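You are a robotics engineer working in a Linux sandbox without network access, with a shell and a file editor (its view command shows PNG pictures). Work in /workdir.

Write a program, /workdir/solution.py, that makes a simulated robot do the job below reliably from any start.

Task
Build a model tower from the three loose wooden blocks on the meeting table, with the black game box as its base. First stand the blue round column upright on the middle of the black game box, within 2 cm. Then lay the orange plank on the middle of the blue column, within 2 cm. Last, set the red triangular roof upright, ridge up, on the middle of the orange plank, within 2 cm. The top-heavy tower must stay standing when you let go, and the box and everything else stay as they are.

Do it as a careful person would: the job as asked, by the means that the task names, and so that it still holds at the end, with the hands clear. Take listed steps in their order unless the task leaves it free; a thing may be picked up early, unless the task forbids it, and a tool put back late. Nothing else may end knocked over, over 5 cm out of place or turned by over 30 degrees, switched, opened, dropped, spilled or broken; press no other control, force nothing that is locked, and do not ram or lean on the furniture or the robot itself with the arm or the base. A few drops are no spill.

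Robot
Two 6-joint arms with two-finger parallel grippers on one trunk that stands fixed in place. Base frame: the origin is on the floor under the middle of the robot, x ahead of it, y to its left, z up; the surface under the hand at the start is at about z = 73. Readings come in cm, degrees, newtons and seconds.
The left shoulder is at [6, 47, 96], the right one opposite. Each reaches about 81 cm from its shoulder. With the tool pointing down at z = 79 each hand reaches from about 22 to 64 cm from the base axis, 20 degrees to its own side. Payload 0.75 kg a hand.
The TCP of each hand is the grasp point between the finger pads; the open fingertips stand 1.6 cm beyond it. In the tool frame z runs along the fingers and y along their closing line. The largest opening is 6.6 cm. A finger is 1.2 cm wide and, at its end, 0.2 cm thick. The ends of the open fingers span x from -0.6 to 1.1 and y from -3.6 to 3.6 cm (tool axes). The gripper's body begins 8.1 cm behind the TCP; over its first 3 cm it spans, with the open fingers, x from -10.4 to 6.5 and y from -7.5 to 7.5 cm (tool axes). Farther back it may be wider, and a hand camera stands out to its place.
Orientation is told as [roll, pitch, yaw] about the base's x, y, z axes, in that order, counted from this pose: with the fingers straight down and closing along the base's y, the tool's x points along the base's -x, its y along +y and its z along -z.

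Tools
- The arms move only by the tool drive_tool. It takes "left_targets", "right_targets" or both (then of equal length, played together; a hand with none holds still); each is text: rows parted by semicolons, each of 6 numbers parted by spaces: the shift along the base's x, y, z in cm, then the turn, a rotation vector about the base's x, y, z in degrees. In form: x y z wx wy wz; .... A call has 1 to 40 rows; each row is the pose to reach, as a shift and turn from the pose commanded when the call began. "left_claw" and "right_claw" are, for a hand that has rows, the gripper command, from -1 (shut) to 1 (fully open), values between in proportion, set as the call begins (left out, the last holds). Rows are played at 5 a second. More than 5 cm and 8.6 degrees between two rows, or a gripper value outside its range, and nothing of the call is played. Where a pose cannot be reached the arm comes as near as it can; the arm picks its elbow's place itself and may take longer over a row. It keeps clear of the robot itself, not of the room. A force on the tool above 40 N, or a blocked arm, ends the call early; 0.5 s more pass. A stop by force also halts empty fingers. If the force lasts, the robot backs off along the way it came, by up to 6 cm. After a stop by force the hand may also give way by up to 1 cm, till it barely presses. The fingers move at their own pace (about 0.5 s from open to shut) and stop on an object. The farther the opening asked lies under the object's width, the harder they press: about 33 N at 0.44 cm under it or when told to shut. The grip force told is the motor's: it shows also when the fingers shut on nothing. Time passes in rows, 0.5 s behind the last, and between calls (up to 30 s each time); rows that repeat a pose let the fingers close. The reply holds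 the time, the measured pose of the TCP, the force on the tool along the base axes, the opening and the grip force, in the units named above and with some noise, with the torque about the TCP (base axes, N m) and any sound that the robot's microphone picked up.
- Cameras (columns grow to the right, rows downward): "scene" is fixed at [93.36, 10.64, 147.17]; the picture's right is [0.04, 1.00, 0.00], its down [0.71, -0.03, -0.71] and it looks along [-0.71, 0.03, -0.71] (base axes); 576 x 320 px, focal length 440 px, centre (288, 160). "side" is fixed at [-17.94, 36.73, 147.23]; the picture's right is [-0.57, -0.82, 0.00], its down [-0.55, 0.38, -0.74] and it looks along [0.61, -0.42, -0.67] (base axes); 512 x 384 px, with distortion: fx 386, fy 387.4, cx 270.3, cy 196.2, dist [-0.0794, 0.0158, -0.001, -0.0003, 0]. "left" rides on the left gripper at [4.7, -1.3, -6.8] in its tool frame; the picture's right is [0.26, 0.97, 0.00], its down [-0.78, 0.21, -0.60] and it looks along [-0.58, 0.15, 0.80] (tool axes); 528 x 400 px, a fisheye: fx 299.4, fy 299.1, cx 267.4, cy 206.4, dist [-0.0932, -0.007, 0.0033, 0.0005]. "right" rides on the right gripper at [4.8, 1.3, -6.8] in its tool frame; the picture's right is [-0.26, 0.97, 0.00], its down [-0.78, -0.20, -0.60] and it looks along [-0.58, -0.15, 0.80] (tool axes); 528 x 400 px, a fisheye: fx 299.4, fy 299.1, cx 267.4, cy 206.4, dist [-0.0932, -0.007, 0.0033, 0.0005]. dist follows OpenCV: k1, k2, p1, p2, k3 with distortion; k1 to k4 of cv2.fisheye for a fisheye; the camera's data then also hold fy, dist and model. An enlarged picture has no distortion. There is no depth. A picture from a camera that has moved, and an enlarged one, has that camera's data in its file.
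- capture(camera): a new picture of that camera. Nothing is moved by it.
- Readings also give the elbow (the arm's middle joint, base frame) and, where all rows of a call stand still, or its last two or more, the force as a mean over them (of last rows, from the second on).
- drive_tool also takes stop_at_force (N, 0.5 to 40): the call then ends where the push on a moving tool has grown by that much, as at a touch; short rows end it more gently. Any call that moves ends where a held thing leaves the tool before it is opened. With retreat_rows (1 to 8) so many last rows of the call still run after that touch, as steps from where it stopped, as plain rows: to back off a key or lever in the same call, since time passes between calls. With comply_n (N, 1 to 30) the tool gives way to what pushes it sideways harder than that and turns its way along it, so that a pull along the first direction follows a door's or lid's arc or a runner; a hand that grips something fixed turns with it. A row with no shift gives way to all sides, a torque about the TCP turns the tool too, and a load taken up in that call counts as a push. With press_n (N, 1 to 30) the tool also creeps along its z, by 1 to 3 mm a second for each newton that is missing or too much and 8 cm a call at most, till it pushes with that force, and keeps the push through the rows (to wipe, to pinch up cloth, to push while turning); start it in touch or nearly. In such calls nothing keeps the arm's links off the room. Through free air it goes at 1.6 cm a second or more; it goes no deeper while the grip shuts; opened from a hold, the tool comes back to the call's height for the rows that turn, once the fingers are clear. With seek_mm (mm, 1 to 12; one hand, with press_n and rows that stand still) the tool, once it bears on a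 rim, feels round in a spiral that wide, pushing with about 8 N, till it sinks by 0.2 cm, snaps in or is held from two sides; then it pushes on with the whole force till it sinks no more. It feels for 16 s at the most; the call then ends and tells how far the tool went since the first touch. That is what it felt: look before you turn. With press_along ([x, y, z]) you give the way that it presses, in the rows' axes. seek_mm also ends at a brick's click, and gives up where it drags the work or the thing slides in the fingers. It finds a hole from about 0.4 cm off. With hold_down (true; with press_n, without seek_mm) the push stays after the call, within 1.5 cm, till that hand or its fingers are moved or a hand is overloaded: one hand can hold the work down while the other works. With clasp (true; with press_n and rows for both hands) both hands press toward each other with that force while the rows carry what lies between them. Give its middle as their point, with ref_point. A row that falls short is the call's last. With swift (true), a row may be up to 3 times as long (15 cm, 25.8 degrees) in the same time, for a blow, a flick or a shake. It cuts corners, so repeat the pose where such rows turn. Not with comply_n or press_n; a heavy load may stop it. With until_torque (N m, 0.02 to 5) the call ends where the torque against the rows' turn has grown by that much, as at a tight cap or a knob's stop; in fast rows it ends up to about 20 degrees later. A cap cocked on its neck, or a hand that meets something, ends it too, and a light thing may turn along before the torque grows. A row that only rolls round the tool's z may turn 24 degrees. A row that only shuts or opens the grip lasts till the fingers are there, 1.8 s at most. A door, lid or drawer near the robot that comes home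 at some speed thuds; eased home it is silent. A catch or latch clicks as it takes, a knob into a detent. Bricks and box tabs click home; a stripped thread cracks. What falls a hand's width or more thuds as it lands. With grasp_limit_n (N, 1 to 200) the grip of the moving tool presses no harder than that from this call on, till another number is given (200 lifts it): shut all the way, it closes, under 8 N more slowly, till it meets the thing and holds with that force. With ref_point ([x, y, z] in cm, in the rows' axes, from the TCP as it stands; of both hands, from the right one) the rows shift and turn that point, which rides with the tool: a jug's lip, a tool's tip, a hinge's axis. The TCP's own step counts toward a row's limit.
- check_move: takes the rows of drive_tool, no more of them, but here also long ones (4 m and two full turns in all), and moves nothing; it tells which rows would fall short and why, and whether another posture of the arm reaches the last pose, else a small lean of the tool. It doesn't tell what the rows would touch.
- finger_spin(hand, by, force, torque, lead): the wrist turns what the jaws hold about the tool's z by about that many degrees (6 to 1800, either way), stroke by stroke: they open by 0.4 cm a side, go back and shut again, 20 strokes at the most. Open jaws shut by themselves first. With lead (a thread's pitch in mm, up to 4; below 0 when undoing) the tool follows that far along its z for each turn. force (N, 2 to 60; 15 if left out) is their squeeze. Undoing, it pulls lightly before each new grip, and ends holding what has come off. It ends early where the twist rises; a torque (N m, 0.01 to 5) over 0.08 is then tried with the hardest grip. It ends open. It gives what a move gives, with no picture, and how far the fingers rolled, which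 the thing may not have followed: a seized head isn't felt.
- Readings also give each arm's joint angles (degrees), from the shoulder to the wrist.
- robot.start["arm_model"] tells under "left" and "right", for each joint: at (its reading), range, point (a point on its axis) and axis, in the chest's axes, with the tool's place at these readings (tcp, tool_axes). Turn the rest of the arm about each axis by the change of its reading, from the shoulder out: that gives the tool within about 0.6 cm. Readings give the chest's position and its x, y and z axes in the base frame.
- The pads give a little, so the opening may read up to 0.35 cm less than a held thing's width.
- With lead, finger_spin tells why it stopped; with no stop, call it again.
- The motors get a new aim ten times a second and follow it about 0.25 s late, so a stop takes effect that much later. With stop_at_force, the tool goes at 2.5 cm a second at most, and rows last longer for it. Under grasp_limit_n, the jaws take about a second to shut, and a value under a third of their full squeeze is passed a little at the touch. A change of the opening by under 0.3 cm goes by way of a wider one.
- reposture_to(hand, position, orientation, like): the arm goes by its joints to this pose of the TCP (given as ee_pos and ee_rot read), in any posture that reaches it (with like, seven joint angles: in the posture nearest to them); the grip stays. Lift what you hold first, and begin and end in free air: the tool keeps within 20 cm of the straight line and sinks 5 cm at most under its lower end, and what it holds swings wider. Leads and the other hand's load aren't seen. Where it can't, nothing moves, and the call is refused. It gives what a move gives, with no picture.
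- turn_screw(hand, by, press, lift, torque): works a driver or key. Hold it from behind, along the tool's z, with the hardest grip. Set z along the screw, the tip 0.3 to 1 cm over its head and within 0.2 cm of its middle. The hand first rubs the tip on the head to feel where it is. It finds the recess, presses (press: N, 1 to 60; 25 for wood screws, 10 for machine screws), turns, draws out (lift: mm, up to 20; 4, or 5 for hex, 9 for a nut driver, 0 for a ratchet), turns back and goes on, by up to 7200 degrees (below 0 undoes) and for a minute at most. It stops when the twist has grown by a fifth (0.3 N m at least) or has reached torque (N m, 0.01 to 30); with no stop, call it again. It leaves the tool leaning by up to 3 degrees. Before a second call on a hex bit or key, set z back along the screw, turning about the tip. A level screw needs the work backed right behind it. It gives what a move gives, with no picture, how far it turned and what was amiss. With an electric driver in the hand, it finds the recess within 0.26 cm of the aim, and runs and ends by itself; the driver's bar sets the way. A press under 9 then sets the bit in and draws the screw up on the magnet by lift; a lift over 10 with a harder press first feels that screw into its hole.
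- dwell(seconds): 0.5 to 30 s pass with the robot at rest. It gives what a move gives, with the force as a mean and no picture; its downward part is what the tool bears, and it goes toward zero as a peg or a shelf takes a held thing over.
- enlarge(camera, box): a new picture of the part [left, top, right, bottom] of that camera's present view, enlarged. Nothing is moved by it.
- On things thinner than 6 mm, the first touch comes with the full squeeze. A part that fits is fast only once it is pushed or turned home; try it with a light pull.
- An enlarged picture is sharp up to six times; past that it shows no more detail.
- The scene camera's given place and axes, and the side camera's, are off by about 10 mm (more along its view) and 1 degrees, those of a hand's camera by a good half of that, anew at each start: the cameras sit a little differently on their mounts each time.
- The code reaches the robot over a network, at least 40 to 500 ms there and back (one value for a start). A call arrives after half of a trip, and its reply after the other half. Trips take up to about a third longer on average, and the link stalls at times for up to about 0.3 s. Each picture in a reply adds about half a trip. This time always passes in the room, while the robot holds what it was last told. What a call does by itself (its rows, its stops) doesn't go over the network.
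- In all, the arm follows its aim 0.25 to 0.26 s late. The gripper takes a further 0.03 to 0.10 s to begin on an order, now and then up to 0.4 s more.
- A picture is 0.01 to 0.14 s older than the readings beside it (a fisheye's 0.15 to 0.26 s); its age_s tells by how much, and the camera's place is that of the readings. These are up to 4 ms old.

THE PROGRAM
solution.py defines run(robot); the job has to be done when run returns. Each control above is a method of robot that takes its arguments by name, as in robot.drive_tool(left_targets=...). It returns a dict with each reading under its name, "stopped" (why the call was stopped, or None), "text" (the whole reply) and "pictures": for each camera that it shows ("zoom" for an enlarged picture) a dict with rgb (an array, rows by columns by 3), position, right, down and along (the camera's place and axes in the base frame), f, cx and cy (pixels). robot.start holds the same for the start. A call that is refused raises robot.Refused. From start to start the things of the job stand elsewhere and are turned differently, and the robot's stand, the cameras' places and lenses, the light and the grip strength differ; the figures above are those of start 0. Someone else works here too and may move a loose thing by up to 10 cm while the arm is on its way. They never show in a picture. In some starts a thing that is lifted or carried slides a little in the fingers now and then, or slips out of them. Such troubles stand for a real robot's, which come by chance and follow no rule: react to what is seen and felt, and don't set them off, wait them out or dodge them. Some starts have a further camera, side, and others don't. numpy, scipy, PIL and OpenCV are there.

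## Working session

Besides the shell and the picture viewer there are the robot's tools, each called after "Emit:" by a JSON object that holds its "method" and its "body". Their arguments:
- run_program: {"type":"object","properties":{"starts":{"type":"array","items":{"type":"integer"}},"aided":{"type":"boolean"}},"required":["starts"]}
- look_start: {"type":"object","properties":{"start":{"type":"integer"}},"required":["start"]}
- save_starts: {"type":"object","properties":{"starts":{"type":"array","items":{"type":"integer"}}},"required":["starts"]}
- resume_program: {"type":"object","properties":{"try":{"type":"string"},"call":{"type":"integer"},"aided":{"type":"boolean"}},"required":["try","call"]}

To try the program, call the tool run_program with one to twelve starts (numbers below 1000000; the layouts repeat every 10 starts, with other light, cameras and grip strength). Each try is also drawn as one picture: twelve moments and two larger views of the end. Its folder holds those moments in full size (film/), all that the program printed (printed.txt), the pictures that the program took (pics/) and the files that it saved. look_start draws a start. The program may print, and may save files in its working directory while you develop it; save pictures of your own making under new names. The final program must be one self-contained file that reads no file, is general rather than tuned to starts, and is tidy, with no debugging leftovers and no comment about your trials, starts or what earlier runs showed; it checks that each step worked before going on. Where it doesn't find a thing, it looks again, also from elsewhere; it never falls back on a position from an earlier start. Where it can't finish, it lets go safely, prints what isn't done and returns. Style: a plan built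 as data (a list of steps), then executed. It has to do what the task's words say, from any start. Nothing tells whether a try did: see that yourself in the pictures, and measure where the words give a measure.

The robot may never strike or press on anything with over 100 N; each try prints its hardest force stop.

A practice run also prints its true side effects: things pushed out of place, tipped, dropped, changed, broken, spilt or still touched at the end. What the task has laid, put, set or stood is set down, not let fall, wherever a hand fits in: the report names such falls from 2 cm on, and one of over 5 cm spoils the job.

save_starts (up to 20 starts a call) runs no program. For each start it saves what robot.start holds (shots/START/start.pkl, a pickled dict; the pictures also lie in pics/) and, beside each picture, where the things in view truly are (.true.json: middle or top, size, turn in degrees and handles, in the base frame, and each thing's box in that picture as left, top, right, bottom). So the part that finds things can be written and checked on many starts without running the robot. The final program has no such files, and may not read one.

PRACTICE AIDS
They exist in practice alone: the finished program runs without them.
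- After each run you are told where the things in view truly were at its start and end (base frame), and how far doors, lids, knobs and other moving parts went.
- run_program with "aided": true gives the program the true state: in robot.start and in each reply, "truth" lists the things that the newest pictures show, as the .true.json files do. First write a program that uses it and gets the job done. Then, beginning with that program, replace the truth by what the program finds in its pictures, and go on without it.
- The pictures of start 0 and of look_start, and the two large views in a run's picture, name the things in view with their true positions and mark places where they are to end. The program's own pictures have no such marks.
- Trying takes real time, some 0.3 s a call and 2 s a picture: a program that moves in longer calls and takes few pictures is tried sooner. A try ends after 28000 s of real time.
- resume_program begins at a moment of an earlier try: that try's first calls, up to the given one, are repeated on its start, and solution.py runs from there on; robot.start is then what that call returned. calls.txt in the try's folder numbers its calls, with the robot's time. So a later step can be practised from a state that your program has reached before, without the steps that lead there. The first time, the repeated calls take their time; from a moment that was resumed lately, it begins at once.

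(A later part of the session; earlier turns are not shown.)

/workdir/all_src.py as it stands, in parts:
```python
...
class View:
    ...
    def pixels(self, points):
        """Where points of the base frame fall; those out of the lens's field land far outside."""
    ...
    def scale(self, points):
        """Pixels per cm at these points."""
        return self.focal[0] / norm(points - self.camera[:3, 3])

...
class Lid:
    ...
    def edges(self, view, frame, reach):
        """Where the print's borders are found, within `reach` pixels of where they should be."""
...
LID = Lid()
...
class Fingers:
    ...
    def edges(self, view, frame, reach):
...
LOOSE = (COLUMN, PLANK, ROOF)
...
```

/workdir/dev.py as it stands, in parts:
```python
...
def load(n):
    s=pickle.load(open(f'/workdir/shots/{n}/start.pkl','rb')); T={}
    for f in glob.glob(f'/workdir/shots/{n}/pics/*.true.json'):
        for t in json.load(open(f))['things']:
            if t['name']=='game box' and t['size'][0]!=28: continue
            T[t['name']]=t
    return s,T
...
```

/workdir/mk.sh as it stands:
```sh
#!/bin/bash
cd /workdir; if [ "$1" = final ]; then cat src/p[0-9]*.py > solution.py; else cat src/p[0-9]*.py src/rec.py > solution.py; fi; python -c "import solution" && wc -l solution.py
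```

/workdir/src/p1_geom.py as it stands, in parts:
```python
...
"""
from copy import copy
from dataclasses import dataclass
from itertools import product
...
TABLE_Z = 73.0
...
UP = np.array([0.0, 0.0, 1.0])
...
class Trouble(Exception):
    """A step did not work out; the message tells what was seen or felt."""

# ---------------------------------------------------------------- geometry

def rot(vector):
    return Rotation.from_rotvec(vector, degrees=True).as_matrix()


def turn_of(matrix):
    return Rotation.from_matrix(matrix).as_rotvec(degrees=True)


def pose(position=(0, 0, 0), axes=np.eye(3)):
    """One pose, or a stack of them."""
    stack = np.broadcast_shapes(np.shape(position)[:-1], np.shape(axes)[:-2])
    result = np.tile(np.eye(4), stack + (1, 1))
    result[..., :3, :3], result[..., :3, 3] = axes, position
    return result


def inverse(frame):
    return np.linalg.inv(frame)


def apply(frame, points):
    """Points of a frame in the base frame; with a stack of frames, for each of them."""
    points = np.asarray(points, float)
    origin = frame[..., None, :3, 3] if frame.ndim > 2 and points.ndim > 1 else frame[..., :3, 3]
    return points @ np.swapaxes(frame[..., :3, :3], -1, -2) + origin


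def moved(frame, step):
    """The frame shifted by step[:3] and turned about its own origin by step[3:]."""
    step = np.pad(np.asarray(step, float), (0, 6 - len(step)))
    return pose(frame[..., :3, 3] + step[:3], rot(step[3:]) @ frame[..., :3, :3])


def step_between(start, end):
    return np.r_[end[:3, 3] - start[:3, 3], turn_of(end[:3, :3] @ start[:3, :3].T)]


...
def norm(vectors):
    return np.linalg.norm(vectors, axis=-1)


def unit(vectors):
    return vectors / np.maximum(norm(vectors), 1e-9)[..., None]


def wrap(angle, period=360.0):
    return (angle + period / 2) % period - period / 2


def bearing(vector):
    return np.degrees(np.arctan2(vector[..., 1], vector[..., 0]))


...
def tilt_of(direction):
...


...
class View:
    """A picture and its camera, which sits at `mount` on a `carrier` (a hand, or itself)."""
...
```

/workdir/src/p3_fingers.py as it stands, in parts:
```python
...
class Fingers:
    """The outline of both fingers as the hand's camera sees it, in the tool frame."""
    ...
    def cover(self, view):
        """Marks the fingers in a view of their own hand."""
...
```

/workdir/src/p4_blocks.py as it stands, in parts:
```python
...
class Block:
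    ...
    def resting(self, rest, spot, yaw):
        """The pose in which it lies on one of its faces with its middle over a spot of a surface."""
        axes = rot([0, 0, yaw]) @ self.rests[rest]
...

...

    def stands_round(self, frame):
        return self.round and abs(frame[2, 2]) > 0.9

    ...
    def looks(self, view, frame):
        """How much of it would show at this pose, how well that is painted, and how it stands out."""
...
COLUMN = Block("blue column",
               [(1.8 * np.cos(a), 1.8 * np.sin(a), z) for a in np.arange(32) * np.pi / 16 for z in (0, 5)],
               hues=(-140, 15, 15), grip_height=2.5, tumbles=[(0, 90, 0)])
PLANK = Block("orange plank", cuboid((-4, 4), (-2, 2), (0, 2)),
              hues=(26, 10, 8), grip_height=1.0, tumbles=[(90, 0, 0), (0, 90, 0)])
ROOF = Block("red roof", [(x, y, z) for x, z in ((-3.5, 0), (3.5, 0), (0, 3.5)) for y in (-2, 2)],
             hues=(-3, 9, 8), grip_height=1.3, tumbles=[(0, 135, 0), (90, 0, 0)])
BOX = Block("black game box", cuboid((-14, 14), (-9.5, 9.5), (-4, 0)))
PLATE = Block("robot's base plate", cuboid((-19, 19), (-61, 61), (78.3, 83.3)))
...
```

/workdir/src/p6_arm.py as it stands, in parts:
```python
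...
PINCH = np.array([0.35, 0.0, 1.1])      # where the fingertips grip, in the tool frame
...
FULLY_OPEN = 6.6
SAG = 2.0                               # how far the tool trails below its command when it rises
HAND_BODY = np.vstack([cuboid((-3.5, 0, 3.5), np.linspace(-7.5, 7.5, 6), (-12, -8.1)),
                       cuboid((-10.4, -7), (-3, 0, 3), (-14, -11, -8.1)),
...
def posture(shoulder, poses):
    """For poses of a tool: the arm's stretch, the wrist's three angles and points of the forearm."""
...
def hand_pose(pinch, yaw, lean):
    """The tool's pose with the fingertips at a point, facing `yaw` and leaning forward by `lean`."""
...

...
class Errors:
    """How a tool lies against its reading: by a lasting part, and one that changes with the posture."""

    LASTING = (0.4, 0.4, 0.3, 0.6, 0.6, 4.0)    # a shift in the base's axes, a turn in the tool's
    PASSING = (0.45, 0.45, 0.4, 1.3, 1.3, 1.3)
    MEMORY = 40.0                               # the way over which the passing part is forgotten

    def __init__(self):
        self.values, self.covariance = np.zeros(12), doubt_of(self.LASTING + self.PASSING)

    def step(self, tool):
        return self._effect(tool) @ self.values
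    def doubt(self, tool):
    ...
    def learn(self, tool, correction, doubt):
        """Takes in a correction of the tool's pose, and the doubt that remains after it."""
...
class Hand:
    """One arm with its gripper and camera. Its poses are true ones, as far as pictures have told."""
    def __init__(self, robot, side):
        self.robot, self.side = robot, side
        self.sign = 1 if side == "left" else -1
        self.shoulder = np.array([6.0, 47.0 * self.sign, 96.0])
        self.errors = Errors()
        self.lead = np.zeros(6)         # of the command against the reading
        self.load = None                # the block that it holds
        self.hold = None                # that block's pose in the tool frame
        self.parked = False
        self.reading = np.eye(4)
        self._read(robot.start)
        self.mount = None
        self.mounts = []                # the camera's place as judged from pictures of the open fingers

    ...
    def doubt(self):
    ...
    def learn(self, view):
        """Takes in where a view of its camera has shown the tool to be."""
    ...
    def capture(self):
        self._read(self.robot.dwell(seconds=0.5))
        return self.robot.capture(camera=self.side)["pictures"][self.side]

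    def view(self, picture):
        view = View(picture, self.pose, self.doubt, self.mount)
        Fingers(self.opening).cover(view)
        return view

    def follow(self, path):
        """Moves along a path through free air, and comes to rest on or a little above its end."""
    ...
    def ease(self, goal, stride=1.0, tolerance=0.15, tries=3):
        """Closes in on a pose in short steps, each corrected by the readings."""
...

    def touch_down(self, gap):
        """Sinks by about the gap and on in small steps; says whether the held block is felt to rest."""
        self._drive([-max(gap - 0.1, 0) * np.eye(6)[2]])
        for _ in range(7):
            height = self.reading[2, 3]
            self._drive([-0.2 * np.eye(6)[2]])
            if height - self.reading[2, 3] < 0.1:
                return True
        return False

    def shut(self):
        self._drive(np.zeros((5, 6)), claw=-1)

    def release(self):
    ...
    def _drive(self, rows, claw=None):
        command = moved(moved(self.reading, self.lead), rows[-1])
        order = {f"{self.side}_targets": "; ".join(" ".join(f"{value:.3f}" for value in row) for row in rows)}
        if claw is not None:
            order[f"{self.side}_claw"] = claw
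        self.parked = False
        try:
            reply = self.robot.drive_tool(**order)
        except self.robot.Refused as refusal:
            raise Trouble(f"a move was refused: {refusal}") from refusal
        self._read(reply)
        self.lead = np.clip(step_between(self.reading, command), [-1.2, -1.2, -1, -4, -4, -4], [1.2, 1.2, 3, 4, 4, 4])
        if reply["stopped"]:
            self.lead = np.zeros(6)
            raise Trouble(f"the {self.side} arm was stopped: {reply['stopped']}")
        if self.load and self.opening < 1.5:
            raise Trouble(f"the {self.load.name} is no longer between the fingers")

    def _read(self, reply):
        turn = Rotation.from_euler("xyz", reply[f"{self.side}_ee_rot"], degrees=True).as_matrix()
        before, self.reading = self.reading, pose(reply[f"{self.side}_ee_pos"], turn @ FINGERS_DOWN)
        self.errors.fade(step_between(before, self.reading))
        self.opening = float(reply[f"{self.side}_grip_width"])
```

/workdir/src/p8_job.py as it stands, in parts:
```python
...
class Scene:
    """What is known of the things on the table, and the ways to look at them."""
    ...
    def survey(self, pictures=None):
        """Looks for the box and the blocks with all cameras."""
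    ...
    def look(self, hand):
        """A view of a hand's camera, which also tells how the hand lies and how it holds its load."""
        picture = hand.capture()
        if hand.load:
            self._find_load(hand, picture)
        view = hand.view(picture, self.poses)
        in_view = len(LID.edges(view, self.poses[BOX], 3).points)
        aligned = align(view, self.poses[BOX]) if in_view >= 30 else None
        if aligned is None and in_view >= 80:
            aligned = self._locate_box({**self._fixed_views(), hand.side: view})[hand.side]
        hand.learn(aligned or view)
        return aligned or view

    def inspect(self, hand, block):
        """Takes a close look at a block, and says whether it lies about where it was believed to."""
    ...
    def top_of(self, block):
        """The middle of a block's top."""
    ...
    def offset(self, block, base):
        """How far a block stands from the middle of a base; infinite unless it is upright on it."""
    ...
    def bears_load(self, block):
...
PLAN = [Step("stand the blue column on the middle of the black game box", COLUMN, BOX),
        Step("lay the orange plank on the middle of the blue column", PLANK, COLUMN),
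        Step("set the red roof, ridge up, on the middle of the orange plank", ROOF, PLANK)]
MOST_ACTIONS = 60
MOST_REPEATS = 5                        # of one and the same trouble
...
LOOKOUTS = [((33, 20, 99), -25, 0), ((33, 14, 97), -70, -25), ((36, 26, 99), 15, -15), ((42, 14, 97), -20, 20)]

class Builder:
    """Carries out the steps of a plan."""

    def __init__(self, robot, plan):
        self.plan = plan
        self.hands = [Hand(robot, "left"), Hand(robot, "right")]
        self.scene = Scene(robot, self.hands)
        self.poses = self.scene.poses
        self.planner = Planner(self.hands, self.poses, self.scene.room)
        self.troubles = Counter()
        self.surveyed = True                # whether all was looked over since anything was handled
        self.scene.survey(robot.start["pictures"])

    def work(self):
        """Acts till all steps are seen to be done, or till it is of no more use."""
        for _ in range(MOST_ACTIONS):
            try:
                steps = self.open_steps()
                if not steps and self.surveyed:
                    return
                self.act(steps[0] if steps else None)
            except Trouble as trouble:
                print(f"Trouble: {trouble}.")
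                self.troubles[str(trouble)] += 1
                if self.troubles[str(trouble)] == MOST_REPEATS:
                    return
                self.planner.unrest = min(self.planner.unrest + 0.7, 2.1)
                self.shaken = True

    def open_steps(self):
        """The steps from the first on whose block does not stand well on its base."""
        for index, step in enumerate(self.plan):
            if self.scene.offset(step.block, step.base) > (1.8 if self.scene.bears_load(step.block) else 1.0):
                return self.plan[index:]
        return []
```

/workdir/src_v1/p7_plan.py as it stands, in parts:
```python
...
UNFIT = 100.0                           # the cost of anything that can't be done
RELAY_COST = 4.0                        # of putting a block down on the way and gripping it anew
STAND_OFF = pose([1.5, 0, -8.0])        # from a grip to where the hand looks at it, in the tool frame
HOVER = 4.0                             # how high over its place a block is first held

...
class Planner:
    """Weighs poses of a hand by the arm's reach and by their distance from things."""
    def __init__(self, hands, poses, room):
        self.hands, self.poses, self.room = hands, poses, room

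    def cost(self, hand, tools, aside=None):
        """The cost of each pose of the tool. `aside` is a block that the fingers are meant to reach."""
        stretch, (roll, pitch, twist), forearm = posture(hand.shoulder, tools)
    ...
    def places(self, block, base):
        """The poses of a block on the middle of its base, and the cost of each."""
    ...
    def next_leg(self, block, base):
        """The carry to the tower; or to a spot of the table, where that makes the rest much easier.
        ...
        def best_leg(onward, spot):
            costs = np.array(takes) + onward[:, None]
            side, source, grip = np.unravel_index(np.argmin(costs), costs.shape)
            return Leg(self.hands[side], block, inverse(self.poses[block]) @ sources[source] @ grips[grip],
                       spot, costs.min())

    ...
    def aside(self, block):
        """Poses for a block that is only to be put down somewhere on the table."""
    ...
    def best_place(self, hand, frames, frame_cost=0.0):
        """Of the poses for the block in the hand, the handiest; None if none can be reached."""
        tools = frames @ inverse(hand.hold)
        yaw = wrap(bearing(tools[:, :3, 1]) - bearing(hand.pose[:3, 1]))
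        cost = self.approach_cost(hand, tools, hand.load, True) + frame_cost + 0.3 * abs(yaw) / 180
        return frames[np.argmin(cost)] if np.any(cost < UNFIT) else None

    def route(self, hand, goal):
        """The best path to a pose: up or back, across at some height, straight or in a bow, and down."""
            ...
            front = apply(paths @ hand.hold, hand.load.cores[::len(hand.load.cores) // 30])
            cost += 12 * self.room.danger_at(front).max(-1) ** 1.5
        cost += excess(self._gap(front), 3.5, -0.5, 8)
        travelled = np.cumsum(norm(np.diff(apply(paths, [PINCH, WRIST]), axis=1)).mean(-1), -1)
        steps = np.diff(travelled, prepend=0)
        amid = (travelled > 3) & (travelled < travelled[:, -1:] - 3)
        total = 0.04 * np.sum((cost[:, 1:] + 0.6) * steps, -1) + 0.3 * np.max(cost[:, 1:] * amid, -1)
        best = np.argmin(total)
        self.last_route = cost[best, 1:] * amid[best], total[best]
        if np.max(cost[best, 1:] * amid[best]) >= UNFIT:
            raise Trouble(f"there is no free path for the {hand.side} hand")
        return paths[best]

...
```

```bash
cd /workdir && python - <<'E'
def sub(path, old, new, count=1):
    s=open(path).read(); assert s.count(old)==1,(path,old,s.count(old)); open(path,'w').write(s.replace(old,new))
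p='src/p8_job.py'
s=open(p).read()
a=s.index('class Builder:')
s=s[:a]+'''class Builder:
    """Carries out the steps of a plan."""

    def __init__(self, robot, plan):
        self.plan = plan
        self.hands = [Hand(robot, "left"), Hand(robot, "right")]
        self.scene = Scene(robot, self.hands)
        self.poses = self.scene.poses
        self.planner = Planner(self.hands, self.poses, self.scene.room)
        self.setbacks = 0                   # troubles since the last grip
        self.look_due = False               # whether all has to be looked over before the next grip
        self.scene.survey(robot.start["pictures"])

    def work(self):
        """Acts till all steps are seen to be done, or till it is of no more use."""
        troubles = Counter()
        for _ in range(MOST_ACTIONS):
            steps = self.open_steps()
            if not steps and not self.look_due:
                return
            try:
                self.act(steps[0] if steps else None)
            except Trouble as trouble:
                print(f"Trouble: {trouble}.")
                troubles[str(trouble)] += 1
                if isinstance(trouble, Hopeless) or troubles[str(trouble)] == MOST_REPEATS:
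                    return
                self.setbacks, self.look_due = self.setbacks + 1, True
                self.planner.unrest = 0.7 * (troubles[str(trouble)] - 1)

    def finish(self):
        """Lets go safely of whatever is still held, and takes the hands away."""
        for hand in self.hands:
            with suppress(Trouble):
                self.let_go(hand)
        with suppress(Trouble):
            self.withdraw()

    def open_steps(self):
        """The steps from the first on whose block does not stand well on its base."""
        for index, step in enumerate(self.plan):
            if self.scene.offset(step.block, step.base) > (1.6 if self.scene.bears_load(step.block) else 1.0):
                return self.plan[index:]
        return []

    def act(self, step):
        """Does the next thing toward a step: it sets a block down, looks round, or fetches a block."""
        hand = next((hand for hand in self.hands if hand.load), None)
        if hand:
            if hand.load is not step.block or self.setbacks >= 3 or not self.stack(hand, step.base):
                self.let_go(hand)
        elif self.look_due:
            self.withdraw()
            self.scene.survey()
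            self.look_due = False
        elif BOX not in self.poses or step.block not in self.poses:
            self.seek(step.block if BOX in self.poses else BOX)
        else:
            stray = self._stray(step)
            leg = self.planner.next_leg(stray, None) if stray else self.planner.next_leg(step.block, step.base)
            if self.take(leg) and leg.spot is not None:
                self.put_on_table(leg.hand, leg.block.alike(leg.spot))

    def seek(self, thing):
        """Looks for a thing from ever more places."""
        for ((x, y, z), yaw, lean), hand in product(LOOKOUTS, self.hands):
            goal = hand_pose([x, y * hand.sign, z], yaw * hand.sign, lean)
            if BOX not in self.poses or self.planner.cost(hand, goal[None])[0] < 2:
                self.travel(hand, goal)
                self.scene.survey()
            if thing in self.poses:
                return
        raise Hopeless(f"the {thing.name} is nowhere to be seen")

    def take(self, leg):
        """Grips a block; False if it lies so differently from the plan that a new one is needed."""
        hand, block = leg.hand, leg.block
        planned = self.poses[block]
        self.travel(hand, planned @ leg.grip @ STAND_OFF)
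        for turn, back in enumerate((3.0, 0.0, 0.0, 0.0)):
            found = self.scene.inspect(hand, block)
            change = step_between(planned, self.poses[block])
            if not found or norm(change[:3]) > 2.5 or norm(change[3:]) > 15:
                if turn:
                    hand.back_off()
                if found:
                    return False
                self.scene.decoys[block].append(self.poses[block])
                raise Trouble(f"the {block.name} is not where it was seen")
            goal = self.poses[block] @ leg.grip @ pose(-back * UP)
            if not back and norm(apply(goal, PINCH) - apply(hand.pose, PINCH)) < 0.35:
                break
            hand.ease(goal)
        hand.shut()
        if not block.width - 0.7 < hand.opening < 6.2:
            hand.release()
            hand.back_off()
            raise Trouble(f"the fingers did not close on the {block.name}")
        hand.load, hand.hold = block, inverse(hand.pose) @ self.poses.pop(block)
        self.setbacks = 0
        self.scene.look(hand)
        return True

    def stack(self, hand, base):
        """Sets the held block on the middle of a base; False if the hand can't get there."""
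        frame = self.planner.best_place(hand, *self.planner.places(hand.load, base))
        if frame is None:
            return False
        stood = self.poses[base]
        if base is not BOX:
            self.travel(hand, self.planner.vantage(hand, base, moved(frame @ inverse(hand.hold), HOVER * UP)))
            if not self.scene.inspect(hand, base):
                self.scene.survey()
            if base not in self.poses or norm(self.poses[base][:3, 3] - stood[:3, 3]) > 0.8:
                raise Trouble(f"the {base.name} is no longer where it was put")
        self.put(hand, base, inverse(stood) @ frame)
        self.look_due |= not self.open_steps()
        return True

    def put_on_table(self, hand, frames, frame_cost=0.0):
        frame = self.planner.best_place(hand, frames, frame_cost)
        if frame is None:
            raise Trouble(f"there is no place to put the {hand.load.name} down")
        self.put(hand, PLATE, frame)

    def let_go(self, hand):
        """Puts a hand's load on a free spot of the table; failing that, on whatever is under it."""
        if hand.load:
            frames = self.planner.aside(hand.load)
            far = norm(frames[:, :3, 3] - hand.pose[:3, 3])
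            with suppress(Trouble):
                self.put_on_table(hand, frames, 0.05 * far + 5.0 * (frames[:, 2, 2] < 0.9))
        if hand.load:
            self.look_due = True
            gap = apply(hand.pose @ hand.hold, hand.load.corners)[:, 2].min() - TABLE_Z
            if not hand.touch_down(gap, 3.2):
                hand.follow(np.array([hand.pose, moved(hand.pose, 2 * HOVER * UP)]))
                raise Trouble(f"there is nothing under the {hand.load.name}")
            hand.release()
            hand.back_off()

    def put(self, hand, base, place):
        """Sets the held block down in a pose that is given in the frame of a base, and checks on it."""
        block = hand.load
        self.travel(hand, moved(self.poses[base] @ place @ inverse(hand.hold), HOVER * UP))
        gap = self._steer(hand, base, place)
        if gap is None or not hand.touch_down(gap):
            hand.follow(np.array([hand.pose, moved(hand.pose, HOVER * UP)]))
            raise Trouble(f"the {block.name} could not be brought onto its place")
        landed, level = hand.pose @ hand.hold, apply(self.poses[base] @ place, block.corners)[:, 2].min()
        self.poses[block] = block.settled(landed, level)
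        hand.release()
        hand.back_off()
        self.look_due |= not self.scene.inspect(hand, block)

    def _steer(self, hand, base, place):
        """Brings the held block close over its place, and tells the gap left; None if that fails."""
        block = hand.load
        for turn in range(7):
            self.scene.look(hand)
            frame, now = self.poses[base] @ place, hand.pose @ hand.hold
            miss = norm((apply(frame, block.middle) - apply(now, block.middle))[:2])
            gap = apply(now, block.corners)[:, 2].min() - apply(frame, block.corners)[:, 2].min()
            tilt = tilt_of(now[:3, :3] @ frame[2, :3])
            unsure = base is not PLATE and np.trace(hand.doubt[:2, :2]) > 0.5 ** 2
            if unsure or miss > 3 or tilt > 15 or (gap < 0.2 and miss > 0.6):
                return None
            if gap < 0.8 and (gap < 0.2 or miss < 0.25 + 0.05 * turn and tilt < 2 + 0.5 * turn):
                return gap
            height = 1.5 if gap > 2.2 or miss > 1 or tilt > 6 else min(gap, 0.5)
            hand.ease(moved(frame @ inverse(hand.hold), height * UP))
        return None

    def _stray(self, step):
        """The topmost of the blocks of later steps that lie in the way of the tower."""
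        later = [each.block for each in self.plan[self.plan.index(step) + 1:] if each.block in self.poses]
        strays = [block for block in later if norm(self.poses[block][:2, 3] - self.poses[BOX][:2, 3]) < 8
                  or self.scene.offset(block, step.block) < 3]
        return max(strays, key=lambda block: self.scene.top_of(block)[2], default=None)

    def travel(self, hand, goal):
        for other in self.hands:
            if other is not hand:
                self.park(other)
        hand.follow(self.planner.route(hand, goal))

    def park(self, hand):
        if not hand.parked and not hand.load:
            if hand.opening < FULLY_OPEN - 0.3:
                hand.release()
            stands = np.array([hand_pose([25, y * hand.sign, 101], -55 * hand.sign, 0) for y in (38, 34, 30)])
            hand.follow(self.planner.route(hand, stands[np.argmin(self.planner.cost(hand, stands) + [0, 0.5, 1])]))
            hand.parked = True

    def withdraw(self):
        for hand in self.hands:
            self.park(hand)


def run(robot):
    builder = Builder(robot, PLAN)
    try:
        builder.work()
    finally:
        builder.finish()
    for step in builder.open_steps():
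        print(f"Not done: {step.text}.")
'''
open(p,'w').write(s)
sub(p,'''        hand.learn(aligned or view)
        return aligned or view
''','''        hand.learn(aligned or view)
        return aligned or view
''')
p='src/p1_geom.py'
sub(p,'from copy import copy\n','from collections import Counter\nfrom contextlib import suppress\nfrom copy import copy\n')
sub(p,'''# ---------------------------------------------------------------- geometry''','''class Hopeless(Trouble):
    """A trouble that no further try would get round."""


# ---------------------------------------------------------------- geometry''')
p='src/p4_blocks.py'
sub(p,'''    def stands_round(self, frame):''','''    def settled(self, frame, level):
        """The pose that it takes when let go in this one, on a surface at that height."""
        poses = [(alike, rest) for alike in self.alike(frame) for rest in range(len(self.rests))]
        alike, rest = max(poses, key=lambda pair: pair[0][2, :3] @ self.rests[pair[1]][2])
        yaw = turn_of(alike[:3, :3] @ self.rests[rest].T)[2]
        return self.resting(rest, [*apply(frame, self.middle)[:2], level], yaw)

    def stands_round(self, frame):''')
p='src/p6_arm.py'
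s=open(p).read()
a=s.index('    def touch_down'); b=s.index('    def shut(')
s=s[:a]+'''    def touch_down(self, gap, patience=1.0):
        """Sinks till the held block is felt to rest, and says whether it does.

        Friction holds the arm up as well, so before the gap is closed the command has to go on
        in vain by as much as `patience`.
        """
        floor, pressed = self.reading[2, 3] - gap, 0.0
        while self.reading[2, 3] > floor - 1.4:
            height = self.reading[2, 3]
            step = np.clip(height - floor - 0.1, 0.2, 0.4)
            self._drive([np.r_[-step * UP, 0, 0, 0]])
            sunk = height - self.reading[2, 3]
            pressed = pressed + step - sunk if sunk < step / 2 else 0.0
            if pressed > (patience if self.reading[2, 3] > floor + 0.15 else 0.1):
                if pressed > 0.45:
                    self._drive([np.r_[(pressed - 0.2) * UP, 0, 0, 0]])
                return True
        return False

    def back_off(self):
        self.follow(np.array([self.pose, self.pose @ STAND_OFF]))

'''+s[b:]
s=s.replace('''        self._read(self.robot.dwell(seconds=0.5))
''','''        self._read(self.robot.dwell(seconds=0.5))
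        self._check_load()
''')
s=s.replace('''    def view(self, picture):
        view = View(picture, self.pose, self.doubt, self.mount)
        Fingers(self.opening).cover(view)
        return view
''','''    def view(self, picture, screens):
        view = self.last_view = View(picture, self.pose, self.doubt, self.mount)
        view.screens, view.held = screens, (self.load, self.hold) if self.load else None
        Fingers(self.opening).cover(view)
        return view
''')
s=s.replace('''        self.mount = None
''','''        self.last_view = None
        self.mount = None
''')
s=s.replace('''        if reply["stopped"]:
            self.lead = np.zeros(6)
            raise Trouble(f"the {self.side} arm was stopped: {reply['stopped']}")
        if self.load and self.opening < 1.5:
            raise Trouble(f"the {self.load.name} is no longer between the fingers")
''','''        if reply["stopped"]:
            self.lead = np.zeros(6)
        self._check_load()
        if reply["stopped"]:
            raise Trouble(f"the {self.side} arm was stopped: {reply['stopped']}")

    def _check_load(self):
        if self.load and self.opening < 1.5:
            lost, self.load, self.hold = self.load, None, None
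            raise Trouble(f"the {lost.name} is no longer between the fingers")
''')
s=s.replace('''HAND_BODY =''','''STAND_OFF = pose([1.5, 0, -8.0])        # from a grip to where the hand looks at it, in the tool frame
HAND_BODY =''',1)
open(p,'w').write(s)
p='src/p7_plan.py'
sub(p,'''STAND_OFF = pose([1.5, 0, -8.0])        # from a grip to where the hand looks at it, in the tool frame
''','')
sub(p,'''        self.hands, self.poses, self.room = hands, poses, room
''','''        self.hands, self.poses, self.room = hands, poses, room
        self.unrest = 0.0               # chance in the costs, so that what has failed is tried otherwise
        self.dice = np.random.default_rng(0)
''')
sub(p,'''            costs = np.array(takes) + onward[:, None]
''','''            costs = self._stirred(np.array(takes) + onward[:, None])
''')
sub(p,'''        return frames[np.argmin(cost)] if np.any(cost < UNFIT) else None
''','''        return frames[np.argmin(self._stirred(cost))] if np.any(cost < UNFIT) else None

    def vantage(self, hand, base, tool):
        """A pose beside this one from which the hand's camera sees a base past the held block."""
        side = unit(tool[:3, 1] * [1, 1, 0])
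        stands = np.array([moved(tool, across * side + ahead * np.cross(side, UP))
                           for across in (-9, -6, 6, 9) for ahead in (-3, 0, 3, 6)])
        view, shown = copy(hand.last_view), []
        for view.carrier in stands:
            shown.append(base.looks(view, self.poses[base])[0])
        cost = self.cost(hand, stands) - 4 * np.array(shown) + 0.03 * norm(stands[:, :3, 3] - hand.pose[:3, 3])
        return stands[np.argmin(self._stirred(cost))]

    def _stirred(self, cost):
        return cost + self.unrest * self.dice.random(cost.shape)
''')
sub(p,'''        self.last_route = cost[best, 1:] * amid[best], total[best]
''','')
E
cat > src/rec.py <<'E'


# ================================================================ development recorder
import pickle, time, traceback, sys
np.set_printoptions(precision=2, suppress=True, linewidth=200)
LOG = []; TRUTH = {}; CLOCK = [0]; LAST = {}
NAMES = {'toy column': COLUMN, 'toy plank': PLANK, 'toy roof': ROOF, 'game box': BOX}
class Rec:
    def __init__(s, r): s._r = r; s.start = r.start; s.Refused = r.Refused
    def __getattr__(s, k):
        f = getattr(s._r, k)
        def g(**a):
            rep = f(**a); CLOCK[0] += 1
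            LOG.append(('call', k, a, rep if k == 'capture' else {n: v for n, v in rep.items() if n != 'pictures'}))
            if 'truth' in rep and k == 'capture':
                TRUTH.clear(); TRUTH.update({NAMES[t['name']]: t for t in rep['truth'] if t['name'] in NAMES and (t['name'] != 'game box' or t['size'][0] == 28)})
            if k != 'capture' and rep.get('pictures'): LAST['pics'] = LAST.get('pics', 0) + 1
            if k == 'drive_tool' and (rep.get('sound') or 'heard' in rep['text']): say('   sound', rep.get('sound'), [l for l in rep['text'].split('\n') if 'heard' in l])
            return rep
        return g
def say(*a): print('%3d' % CLOCK[0], *a, flush=True)
def _desc(h, t):
    st, an, _ = posture(h.shoulder, t); yaw = bearing(t[:3, 1]) - 90; lean = np.degrees(np.arcsin(t[:3, 2] @ rot([0, 0, yaw])[:, 0]))
    return f'{apply(t, PINCH).round(1)} yaw {wrap(yaw):.0f} lean {lean:.0f} d {st:.1f} q {np.round(an)}'
def _cmp(sc, block, frame):
    if block not in TRUTH: return ''
    t = TRUTH[block]; c = apply(frame, (block.low + block.high) / 2)
    if BOX in TRUTH:
        b = TRUTH[BOX]; c = apply(pose([*b['centre'][:2], 77], rot([0, 0, b['yaw']])) @ inverse(sc.poses[BOX]), c)
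    return f"err{'' if BOX in TRUTH else '(abs)'} {c - t['centre']} tilt {tilt_of(frame[:3, 2]):.1f}/{t['tilt']}"
def wrapm(cls, name, after):
    f = getattr(cls, name)
    def g(self, *a, **k):
        r = f(self, *a, **k); after(self, r, *a, **k); return r
    setattr(cls, name, g)
_fit = fit
def fit(view, shape, *a, **k):
    r = _fit(view, shape, *a, **k); LAST.setdefault(type(shape).__name__, []).append((r.found, r.sought)); return r
_sight = sight
def sight(*a):
    r = _sight(*a); LAST.setdefault('sight', []).append(r); return r
_look = Scene.look
def look(sc, hand):
    for k in ('Lid', 'Centred', 'sight', 'Block'): LAST[k] = []
    st = dict(side=hand.side, errors=(hand.errors.values, hand.errors.covariance), mount=hand.mount, load=hand.load and hand.load.name, hold=hand.hold, poses={b.name: p for b, p in sc.poses.items()})
    try: r = _look(sc, hand)
    finally:
        st.update(reading=hand.reading, opening=hand.opening, after=hand.pose, doubt=hand.doubt, hold2=hand.hold); LOG.append(('look', st))
    e = hand.errors.step(hand.reading); roll = e[3:] @ hand.reading[:3, 2]
    say(f'   look {hand.side[0]} lid', ' '.join('%d/%d' % x for x in LAST['Lid'][:3]) + '.' * len(LAST['Lid'][3:]), f'roll {roll:.1f} off {e[:3].round(1)} {(e[3:] - roll * hand.reading[:3, 2]).round(1)} sd {np.trace(hand.doubt[:2, :2]) ** .5:.2f}',
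        f'load {[round(a / max(b, 1), 2) for a, b in LAST["Centred"]]} w {hand.opening:.2f} mid {apply(hand.hold, hand.load.middle)} ' + _cmp(sc, hand.load, hand.pose @ hand.hold) if hand.load else '')
    return r
Scene.look = look
def _insp(sc, r, hand, block):
    s = max(LAST['sight'], key=lambda s: s.credit); LOG.append(('inspect', block.name, s.pose, s.view.carrier, s.credit))
    say(f'     inspect {block.name} {r} credit {s.credit:.2f} shown {s.shown:.2f} pinch {apply(inverse(s.pose) @ hand.pose, PINCH)}', _cmp(sc, block, s.pose))
wrapm(Scene, 'inspect', _insp)
wrapm(Scene, 'survey', lambda sc, r, *a: (LOG.append(('survey', {b.name: p for b, p in sc.poses.items()}, sc.cameras, [(h.pose, h.mount, h.opening) for h in sc.hands])), say('survey', {b.name[-6:]: (p[:3, 3].round(1).tolist(), round(bearing(p[:3, 0])), round(tilt_of(p[:3, 2]))) for b, p in sc.poses.items() if b is not PLATE}, 'cpu', round(time.process_time()))))
wrapm(Planner, 'next_leg', lambda pl, leg, *a: say(f'LEG {leg.block.name} {leg.hand.side} cost {leg.cost:.1f} skew {0 if leg.block.round else wrap(bearing(leg.grip[:3, 1]) - 90, 180):.0f}', _desc(leg.hand, pl.poses[leg.block] @ leg.grip), '' if leg.spot is None else f'RELAY {leg.spot[:2, 3]}'))
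wrapm(Planner, 'best_place', lambda pl, f, hand, *a: say('  place', None if f is None else _desc(hand, f @ inverse(hand.hold))))
wrapm(Planner, 'vantage', lambda pl, f, hand, base, tool: say('  vantage', (f - tool)[:3, 3]))
wrapm(Planner, 'route', lambda pl, p, hand, goal: (LOG.append(('route', hand.side, p)), say(f'  route {hand.side[0]} worst {pl.cost(hand, p[3:-2]).max():.1f} top {apply(p, PINCH)[:, 2].max():.0f}')))
wrapm(Hand, 'ease', lambda h, r, goal, *a, **k: say('     eased, miss', step_between(h.pose, goal).round(2)))
wrapm(Hand, 'shut', lambda h, r: say('   shut', h.opening))
_td = Hand.touch_down
def td(h, gap, *a):
    p = h.pose; r = _td(h, gap, *a); say(f'   touch_down {r} gap {gap:.2f} moved', step_between(p, h.pose)); return r
Hand.touch_down = td
wrapm(Builder, 'put', lambda b, r, *a: say('  PUT', [round(float(b.scene.offset(s.block, s.base)), 2) for s in PLAN]))
_run = run
def run(robot):
    LOG.append(('start', robot.start))
    try: _run(Rec(robot))
    except Exception: traceback.print_exc(file=sys.stdout)
    finally:
        say('cpu', round(time.process_time()), 'extra pics', LAST.get('pics'))
        pickle.dump(LOG, open('log.pkl', 'wb'))
E
./mk.sh; cat t_room.py t_plan.py
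```

```text
1655 solution.py
from dev import *
import time
def survey(n):
    s,T=load(n); views=[];lids=[]
    for c in s['pictures']:
        v=start_view(s,c); sl=(.5,.5,.5,2,2,4) if c in('left','right') else (.7,.7,.7,.6,.6,.6)
        v.screens={PLATE:np.eye(4)}
        g=find_lid(v,sl); views.append(v); lids.append(g)
    ok=[g for g in lids if g]
    lid=moved(ok[0].pose,np.mean([step_between(ok[0].pose,g.pose) for g in ok],0))
    for v,g in zip(views,lids):
        if g: v.carrier=lid@inverse(g.pose)@v.carrier
        v.screens={PLATE:np.eye(4),BOX:lid}
    poses={PLATE:np.eye(4),BOX:lid}
    msg=f'{n} lid {step_between(true_lid(T),lid)[[0,1,5]]}' if 'game box' in T else ''
    for k,b in BL.items():
        f=find_block(views,b,lid,None,[])
        if f is not None: poses[b]=f
        msg+=f' | {k[4:]} '+('NONE' if f is None else '?' if k not in T else f'{step_between(true_block(T[k]),f)[:2]}')
    R=Room()
    for v in views: v.screens=poses; R.add(v)
    return msg,R,poses,T
if __name__=='__main__':
  ims=[]; out={}
  for n in map(int,sys.argv[1:]):
    t=time.time(); msg,R,poses,T=survey(n); print(msg,round(time.time()-t),flush=True)
    out[n]=(R.free,R.taken,R.wood,R.danger,{b.name:p for b,p in poses.items()})
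    h=(~np.logical_or.accumulate(R.free,axis=2)).sum(2)*1.5
    im=np.dstack([np.clip(h*10,0,255)*np.where(R.taken,1,.5),R.wood*90+np.clip(h*10,0,255)*np.where(R.taken,0,.5),np.clip(h*10,0,255)*np.where(R.taken,0,.5)]).astype(np.uint8)
    im=cv2.resize(im,None,fx=6,fy=6,interpolation=cv2.INTER_NEAREST)
    px=lambda p:np.int32(((p[...,:2]-R.LOW[:2])/1.5+.5)*6)[...,::-1]
    for b,p in poses.items(): cv2.polylines(im,[cv2.convexHull(px(apply(p,b.corners)).copy())],True,(255,255,0))
    for k,t in T.items():
        if 'size' in t and k not in BL and k!='game box': cv2.polylines(im,[cv2.convexHull(px(apply(true_block(t),cuboid((-t['size'][0]/2,t['size'][0]/2),(-t['size'][1]/2,t['size'][1]/2),(0,)))).copy())],True,(0,255,255))
    for p in R.spots(poses): cv2.circle(im,tuple(px(p)),2,(255,255,255),-1)
    ims.append(im[::-1,::-1])
  grid(ims,4,490); pickle.dump(out,open(f'rooms{sys.argv[1]}.pkl','wb'))
from dev import *
import time
class FakeRobot:
    def __init__(s,st): s.start=st
rooms={**pickle.load(open('rooms0.pkl','rb')),**pickle.load(open('rooms20.pkl','rb'))}
NB={b.name:b for b in (*LOOSE,BOX,PLATE)}
def desc(h,t):
    st,an,_=posture(h.shoulder,t); yaw=bearing(t[:3,1])-90; lean=np.degrees(np.arcsin(t[:3,2]@rot([0,0,yaw])[:,0]))
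    return f'yaw {wrap(yaw):.0f} lean {lean:.0f} d {st:.1f} q {np.round(an)}'
for n in map(int,sys.argv[1:]):
    s,T=load(n); R=Room(); R.free,R.taken,R.wood,R.danger,P=rooms[n]; P={NB[k]:v for k,v in P.items()}
    hands=[Hand(FakeRobot(s),h) for h in('left','right')]
    pl=Planner(hands,P,R); print('start',n)
    for h in hands: h.reading=hand_pose([25,38*h.sign,101],-55*h.sign,0)
    for b,base in((COLUMN,BOX),(PLANK,COLUMN),(ROOF,PLANK)):
        for i in range(3):
            t=time.time()
            try: leg=pl.next_leg(b,base)
            except Trouble as e: print('   TROUBLE',e); P[b]=pl.places(b,base)[0][0]; break
            h=leg.hand; tool=P[b]@leg.grip; t1=time.time()-t
            skew=wrap(bearing(leg.grip[:3,1])-90,180) if not b.round else 0
            r=pl.route(h,tool@STAND_OFF); c1=pl.last_route; h.reading=moved(tool,3*UP); h.load=b; h.hold=inverse(leg.grip); del P[b]
            f=pl.best_place(h,*pl.places(b,base)) if leg.spot is None else pl.best_place(h,b.alike(leg.spot))
            put=f@leg.grip
            r2=pl.route(h,moved(put,HOVER*UP)); c2=pl.last_route
            print(f'  {b.name[-6:]} {h.side[0]} cost {leg.cost:.1f} skew {skew:.0f} take: {desc(h,tool)} | put: {desc(h,put)}',
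                  '' if leg.spot is None else f'RELAY {leg.spot[:2,3]}', f'rel {wrap(bearing(f[:3,0])-bearing(P[base][:3,0]),180):.0f}' if b is ROOF else '',
                  f'| routes {c1[0].max():.1f} {c2[0].max():.1f} z {apply(r2,PINCH)[:,2].max():.0f} t {t1:.1f} {time.time()-t:.1f}',flush=True)
            P[b]=pose(apply(f,b.middle)-b.middle[2]*UP,rot([0,0,bearing(f[:3,0])])); h.load=None; h.reading=put@STAND_OFF
            if leg.spot is None: break
```

```bash
cd /workdir && cat > dev.py <<'E'
import glob, pickle, json, sys, time
src=''.join(open(f).read() for f in sorted(glob.glob('/workdir/src/p[0-9]*.py')))
exec(compile(src,'/workdir/all_src.py','exec')); open('/workdir/all_src.py','w').write(src)
np.set_printoptions(precision=2,suppress=True,linewidth=200)
def load(n):
    s=pickle.load(open(f'/workdir/shots/{n}/start.pkl','rb')); T={}
    for f in glob.glob(f'/workdir/shots/{n}/pics/*.true.json'):
        for t in json.load(open(f))['things']:
            if t['name']=='game box' and t['size'][0]!=28: continue
            T[t['name']]=t
    return s,T
def true_lid(T):
    t=T['game box']; return pose([*t['centre'][:2],77],rot([0,0,t['yaw']]))
def grid(ims,nc,w,path='/workdir/view/a.png'):
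    ims=[cv2.resize(np.clip(a,0,255).astype(np.uint8),(w,int(a.shape[0]*w/a.shape[1])),interpolation=cv2.INTER_AREA) for a in ims]
    h=max(a.shape[0] for a in ims)
    ims=[np.pad(a,((0,h-a.shape[0]),(0,0),(0,0))) for a in ims]
    while len(ims)%nc: ims.append(ims[0]*0)
    cv2.imwrite(path,np.vstack([np.hstack(ims[i:i+nc]) for i in range(0,len(ims),nc)])[...,::-1])
BL={'toy column':COLUMN,'toy plank':PLANK,'toy roof':ROOF}
def true_block(t): return pose([*t['centre'][:2],t['foot_top_z'][0]],rot([0,0,t['yaw']]))
class FakeRobot:
    def __init__(s,st): s.start=st
NB={b.name:b for b in (*LOOSE,BOX,PLATE)}
def log_of(run): return pickle.load(open(glob.glob(f'/workdir/runs/{run}*/log.pkl')[0],'rb'))
def looks_of(run):
    """dict(call, picture, state, truth, inspect) for each look of a run"""
    out=[]; n=0; pics={}; tr=None
    for e in log_of(run):
        if e[0]=='call':
            n+=1
            if e[1]=='capture': pics.update(e[3]['pictures']); tr=e[3].get('truth')
        elif e[0]=='look': out.append(dict(call=n,pic=pics[e[1]['side']],st=e[1],truth=tr,inspect=None))
        elif e[0]=='inspect': out[-1]['inspect']=e[1:]
    return out
def view_of(L):
    st=L['st']; v=View(L['pic'],st['after'],st['doubt'],st['mount']); Fingers(st['opening']).cover(v); v.screens={NB[k]:p for k,p in st['poses'].items()}
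    if st['load'] and st['hold2'] is not None: v.held=NB[st['load']],st['hold2']
    return v
def draw(view,shapes,label='',k=2,gamma=.7):
    im=cv2.resize(255*(np.clip(view.rgb,0,255)/255)**gamma,None,fx=k,fy=k).astype(np.uint8)
    cs,_=cv2.findContours(np.uint8(view.fingers),cv2.RETR_LIST,cv2.CHAIN_APPROX_SIMPLE)
    cv2.drawContours(im,[c*k for c in cs],-1,(0,255,255),1)
    for shape,frame in shapes:
        e=shape.edges(view,frame,4); tol=np.maximum(1.5,.09*view.scale(e.points))
        for p,o,w,t in zip(view.pixels(e.points),e.offsets,e.weights,tol):
            cv2.circle(im,tuple(np.int32((p+.5)*k)),2,(0,255,0) if abs(o)<t and w>.15 else (255,255,0) if w>.15 else (255,0,255),-1)
    cv2.putText(im,label,(5,30),0,1,(255,255,0),2)
    return im
E
cat > t_looks.py <<'E'
from dev import *
want=[int(a) for a in sys.argv[2:]]; ims=[]
for L in looks_of(sys.argv[1]):
    if L['call'] not in want: continue
    v=view_of(L); st=L['st']; ins=L['inspect']
    gs=[(LID,v.screens[BOX])]
    if v.held: gs.append((NB[st['load']],v.carrier@st['hold2']))
    if ins: gs.append((NB[ins[0]],v.carrier@inverse(ins[2])@ins[1])); print(L['call'],ins[3],np.array(gs[-1][0].looks(v,gs[-1][1])))
    ims.append(draw(v,gs,str(L['call'])))
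grid(ims,3 if len(ims)>4 else 2,620 if len(ims)>4 else 800)
E
cat > t_start.py <<'E'
from dev import *
out={}
for n in map(int,sys.argv[1:]):
    s,T=load(n); t=time.time(); b=Builder(FakeRobot(s),PLAN); P=b.poses; R=b.scene.room
    msg=f'{n} lid {step_between(true_lid(T),P[BOX])[[0,1,5]]}' if 'game box' in T else ''
    for k,bl in BL.items():
        f=P.get(bl); msg+=f' | {k[4:]} '+('NONE' if f is None else '?' if k not in T else f'{step_between(true_block(T[k]),f)[:2]} {tilt_of(f[:3,2]):.0f}')
    print(msg,'| cams',{k:round(float(np.trace(d[:3,:3])**.5),2) for k,(c,d) in b.scene.cameras.items()},'rolls',np.array([h.errors.values[5] for h in b.hands]),round(time.time()-t),flush=True)
    out[n]=(R.free,R.taken,R.wood,R.danger,{k.name:p for k,p in P.items()})
pickle.dump(out,open(f'rooms{sys.argv[1]}.pkl','wb'))
E
export OMP_NUM_THREADS=1; (python t_start.py $(seq 0 9) > a.txt 2>&1 &  python t_start.py $(seq 20 29) > b.txt 2>&1; wait); cat a.txt b.txt
```

```text
0 lid [-0.18 -0.14 -2.36] | column [ 0.04 -1.19] 0 | plank [ 0.29 -0.25] 0 | roof [-0.76  0.51] 0 | cams {'scene': 0.85, 'side': 0.94} rolls [ 0.03 -0.3 ] 23
1 lid [0.31 0.69 0.05] | column [0.33 0.81] 0 | plank [0.21 0.93] 0 | roof [0.15 0.64] 0 | cams {'scene': 0.85, 'side': 0.77} rolls [-2.31  2.05] 21
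2 lid [-0.06  0.23  1.12] | column [-0.36  0.24] 0 | plank [-0.47  0.29] 0 | roof [-0.02 -0.25] 0 | cams {'scene': 0.86, 'side': 1.0} rolls [4.17 1.68] 20
3 lid [-0.31  0.4   0.58] | column [-0.38  0.46] 0 | plank [-0.51  0.37] 0 | roof [-0.18  0.25] 0 | cams {'scene': 0.88, 'side': 0.86} rolls [1.94 0.37] 22
4 lid [-0.73 -0.87 -0.63] | column [-0.3  -1.05] 0 | plank [-0.74 -1.15] 0 | roof [-0.61 -0.75] 0 | cams {'scene': 0.88, 'side': 1.12} rolls [-1.77  0.38] 22
5 lid [-0.59 -0.58  1.03] | column [-0.66 -0.68] 0 | plank [-0.77 -0.66] 0 | roof [-0.69 -0.5 ] 0 | cams {'scene': 0.87, 'side': 0.91} rolls [-2.07  2.99] 22
6 lid [-0.   -0.32  0.49] | column [-0.2   0.18] 0 | plank [ 0.2  -0.31] 0 | roof [ 0.06 -0.54] 0 | cams {'scene': 1.02, 'side': 1.0} rolls [ 1.29 -0.58] 21
7 lid [-0.43  0.7   0.28] | column [0.25 0.3 ] 0 | plank [-0.46  0.44] 0 | roof [-0.44  0.45] 0 | cams {'scene': 0.87, 'side': 0.91} rolls [-0.19  0.3 ] 21
8 lid [ 0.01 -0.45  0.4 ] | column [ 0.08 -0.4 ] 0 | plank [-0.07 -0.39] 0 | roof [-0.04 -0.37] 0 | cams {'scene': 0.83, 'side': 0.78} rolls [-0.01 -0.22] 24
9 lid [0.5  0.31 1.44] | column [-0.38  0.21] 0 | plank [-0.13  0.33] 0 | roof [ 1.11 -0.13] 0 | cams {'scene': 0.9, 'side': 0.79} rolls [-0.89  2.68] 24
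20 lid [ 0.4   0.18 -1.67] | column [0.85 0.2 ] 0 | plank [0.46 0.07] 0 | roof [0.02 0.45] 0 | cams {'scene': 0.76, 'side': 0.92} rolls [ 2.96 -2.  ] 21
21 lid [-1.15  1.64  0.37] | column [-0.59  1.26] 0 | plank [-1.37  1.68] 0 | roof [-1.8   1.13] 0 | cams {'scene': 0.85, 'side': 1.0} rolls [-0.54  1.26] 21
22 lid [-0.17  0.69  0.71] | column [-0.31  0.73] 0 | plank [-0.38  0.65] 0 | roof [-0.16  0.75] 0 | cams {'scene': 0.85, 'side': 1.02} rolls [2.25 1.53] 21
23 lid [-0.69  0.17  0.31] | column [-0.7   0.21] 0 | plank [-0.78  0.03] 0 | roof [-0.66  0.12] 0 | cams {'scene': 0.85, 'side': 0.95} rolls [2.68 0.2 ] 21
24 lid [-0.29 -0.43  0.  ] | column [-0.14 -0.44] 0 | plank [ 0.08 -0.54] 0 | roof [-0.29 -0.41] 0 | cams {'scene': 0.91, 'side': 1.03} rolls [-1.73 -0.31] 22
25 lid [ 0.28 -0.54  0.99] | column [ 0.11 -0.5 ] 0 | plank [ 1.21 -1.67] 0 | roof [ 0.53 -0.73] 0 | cams {'scene': 0.85, 'side': 0.84} rolls [-1.87  2.78] 21
26 lid [0.28 0.04 0.06] | column [0.45 0.27] 0 | plank [-0.11  0.04] 0 | roof [0.83 0.28] 0 | cams {'scene': 0.79, 'side': 0.92} rolls [ 1.55 -0.55] 22
27 lid [ 0.14 -0.37 -0.21] | column [ 0.09 -0.33] 0 | plank [ 0.18 -0.18] 0 | roof [ 0.34 -0.35] 0 | cams {'scene': 0.89, 'side': 0.98} rolls [0.   0.61] 22
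28 lid [ 0.15 -0.34  0.53] | column [0.13 0.23] 0 | plank [ 0.7  -0.22] 0 | roof [ 0.24 -0.03] 0 | cams {'scene': 0.94, 'side': 1.0} rolls [-0.38 -0.56] 22
29 lid [0.46 0.86 0.89] | column [0.34 0.72] 0 | plank [0.05 0.81] 0 | roof [0.41 0.79] 0 | cams {'scene': 0.94, 'side': 0.85} rolls [-0.65  2.77] 23
```

```bash
cd /workdir && sed -i 's/LASTING = (0.4, 0.4, 0.3, 0.6, 0.6, 4.0)/LASTING = (0.7, 0.7, 0.3, 0.6, 0.6, 4.0)/' src/p6_arm.py && ./mk.sh
```

```text
1655 solution.py
```

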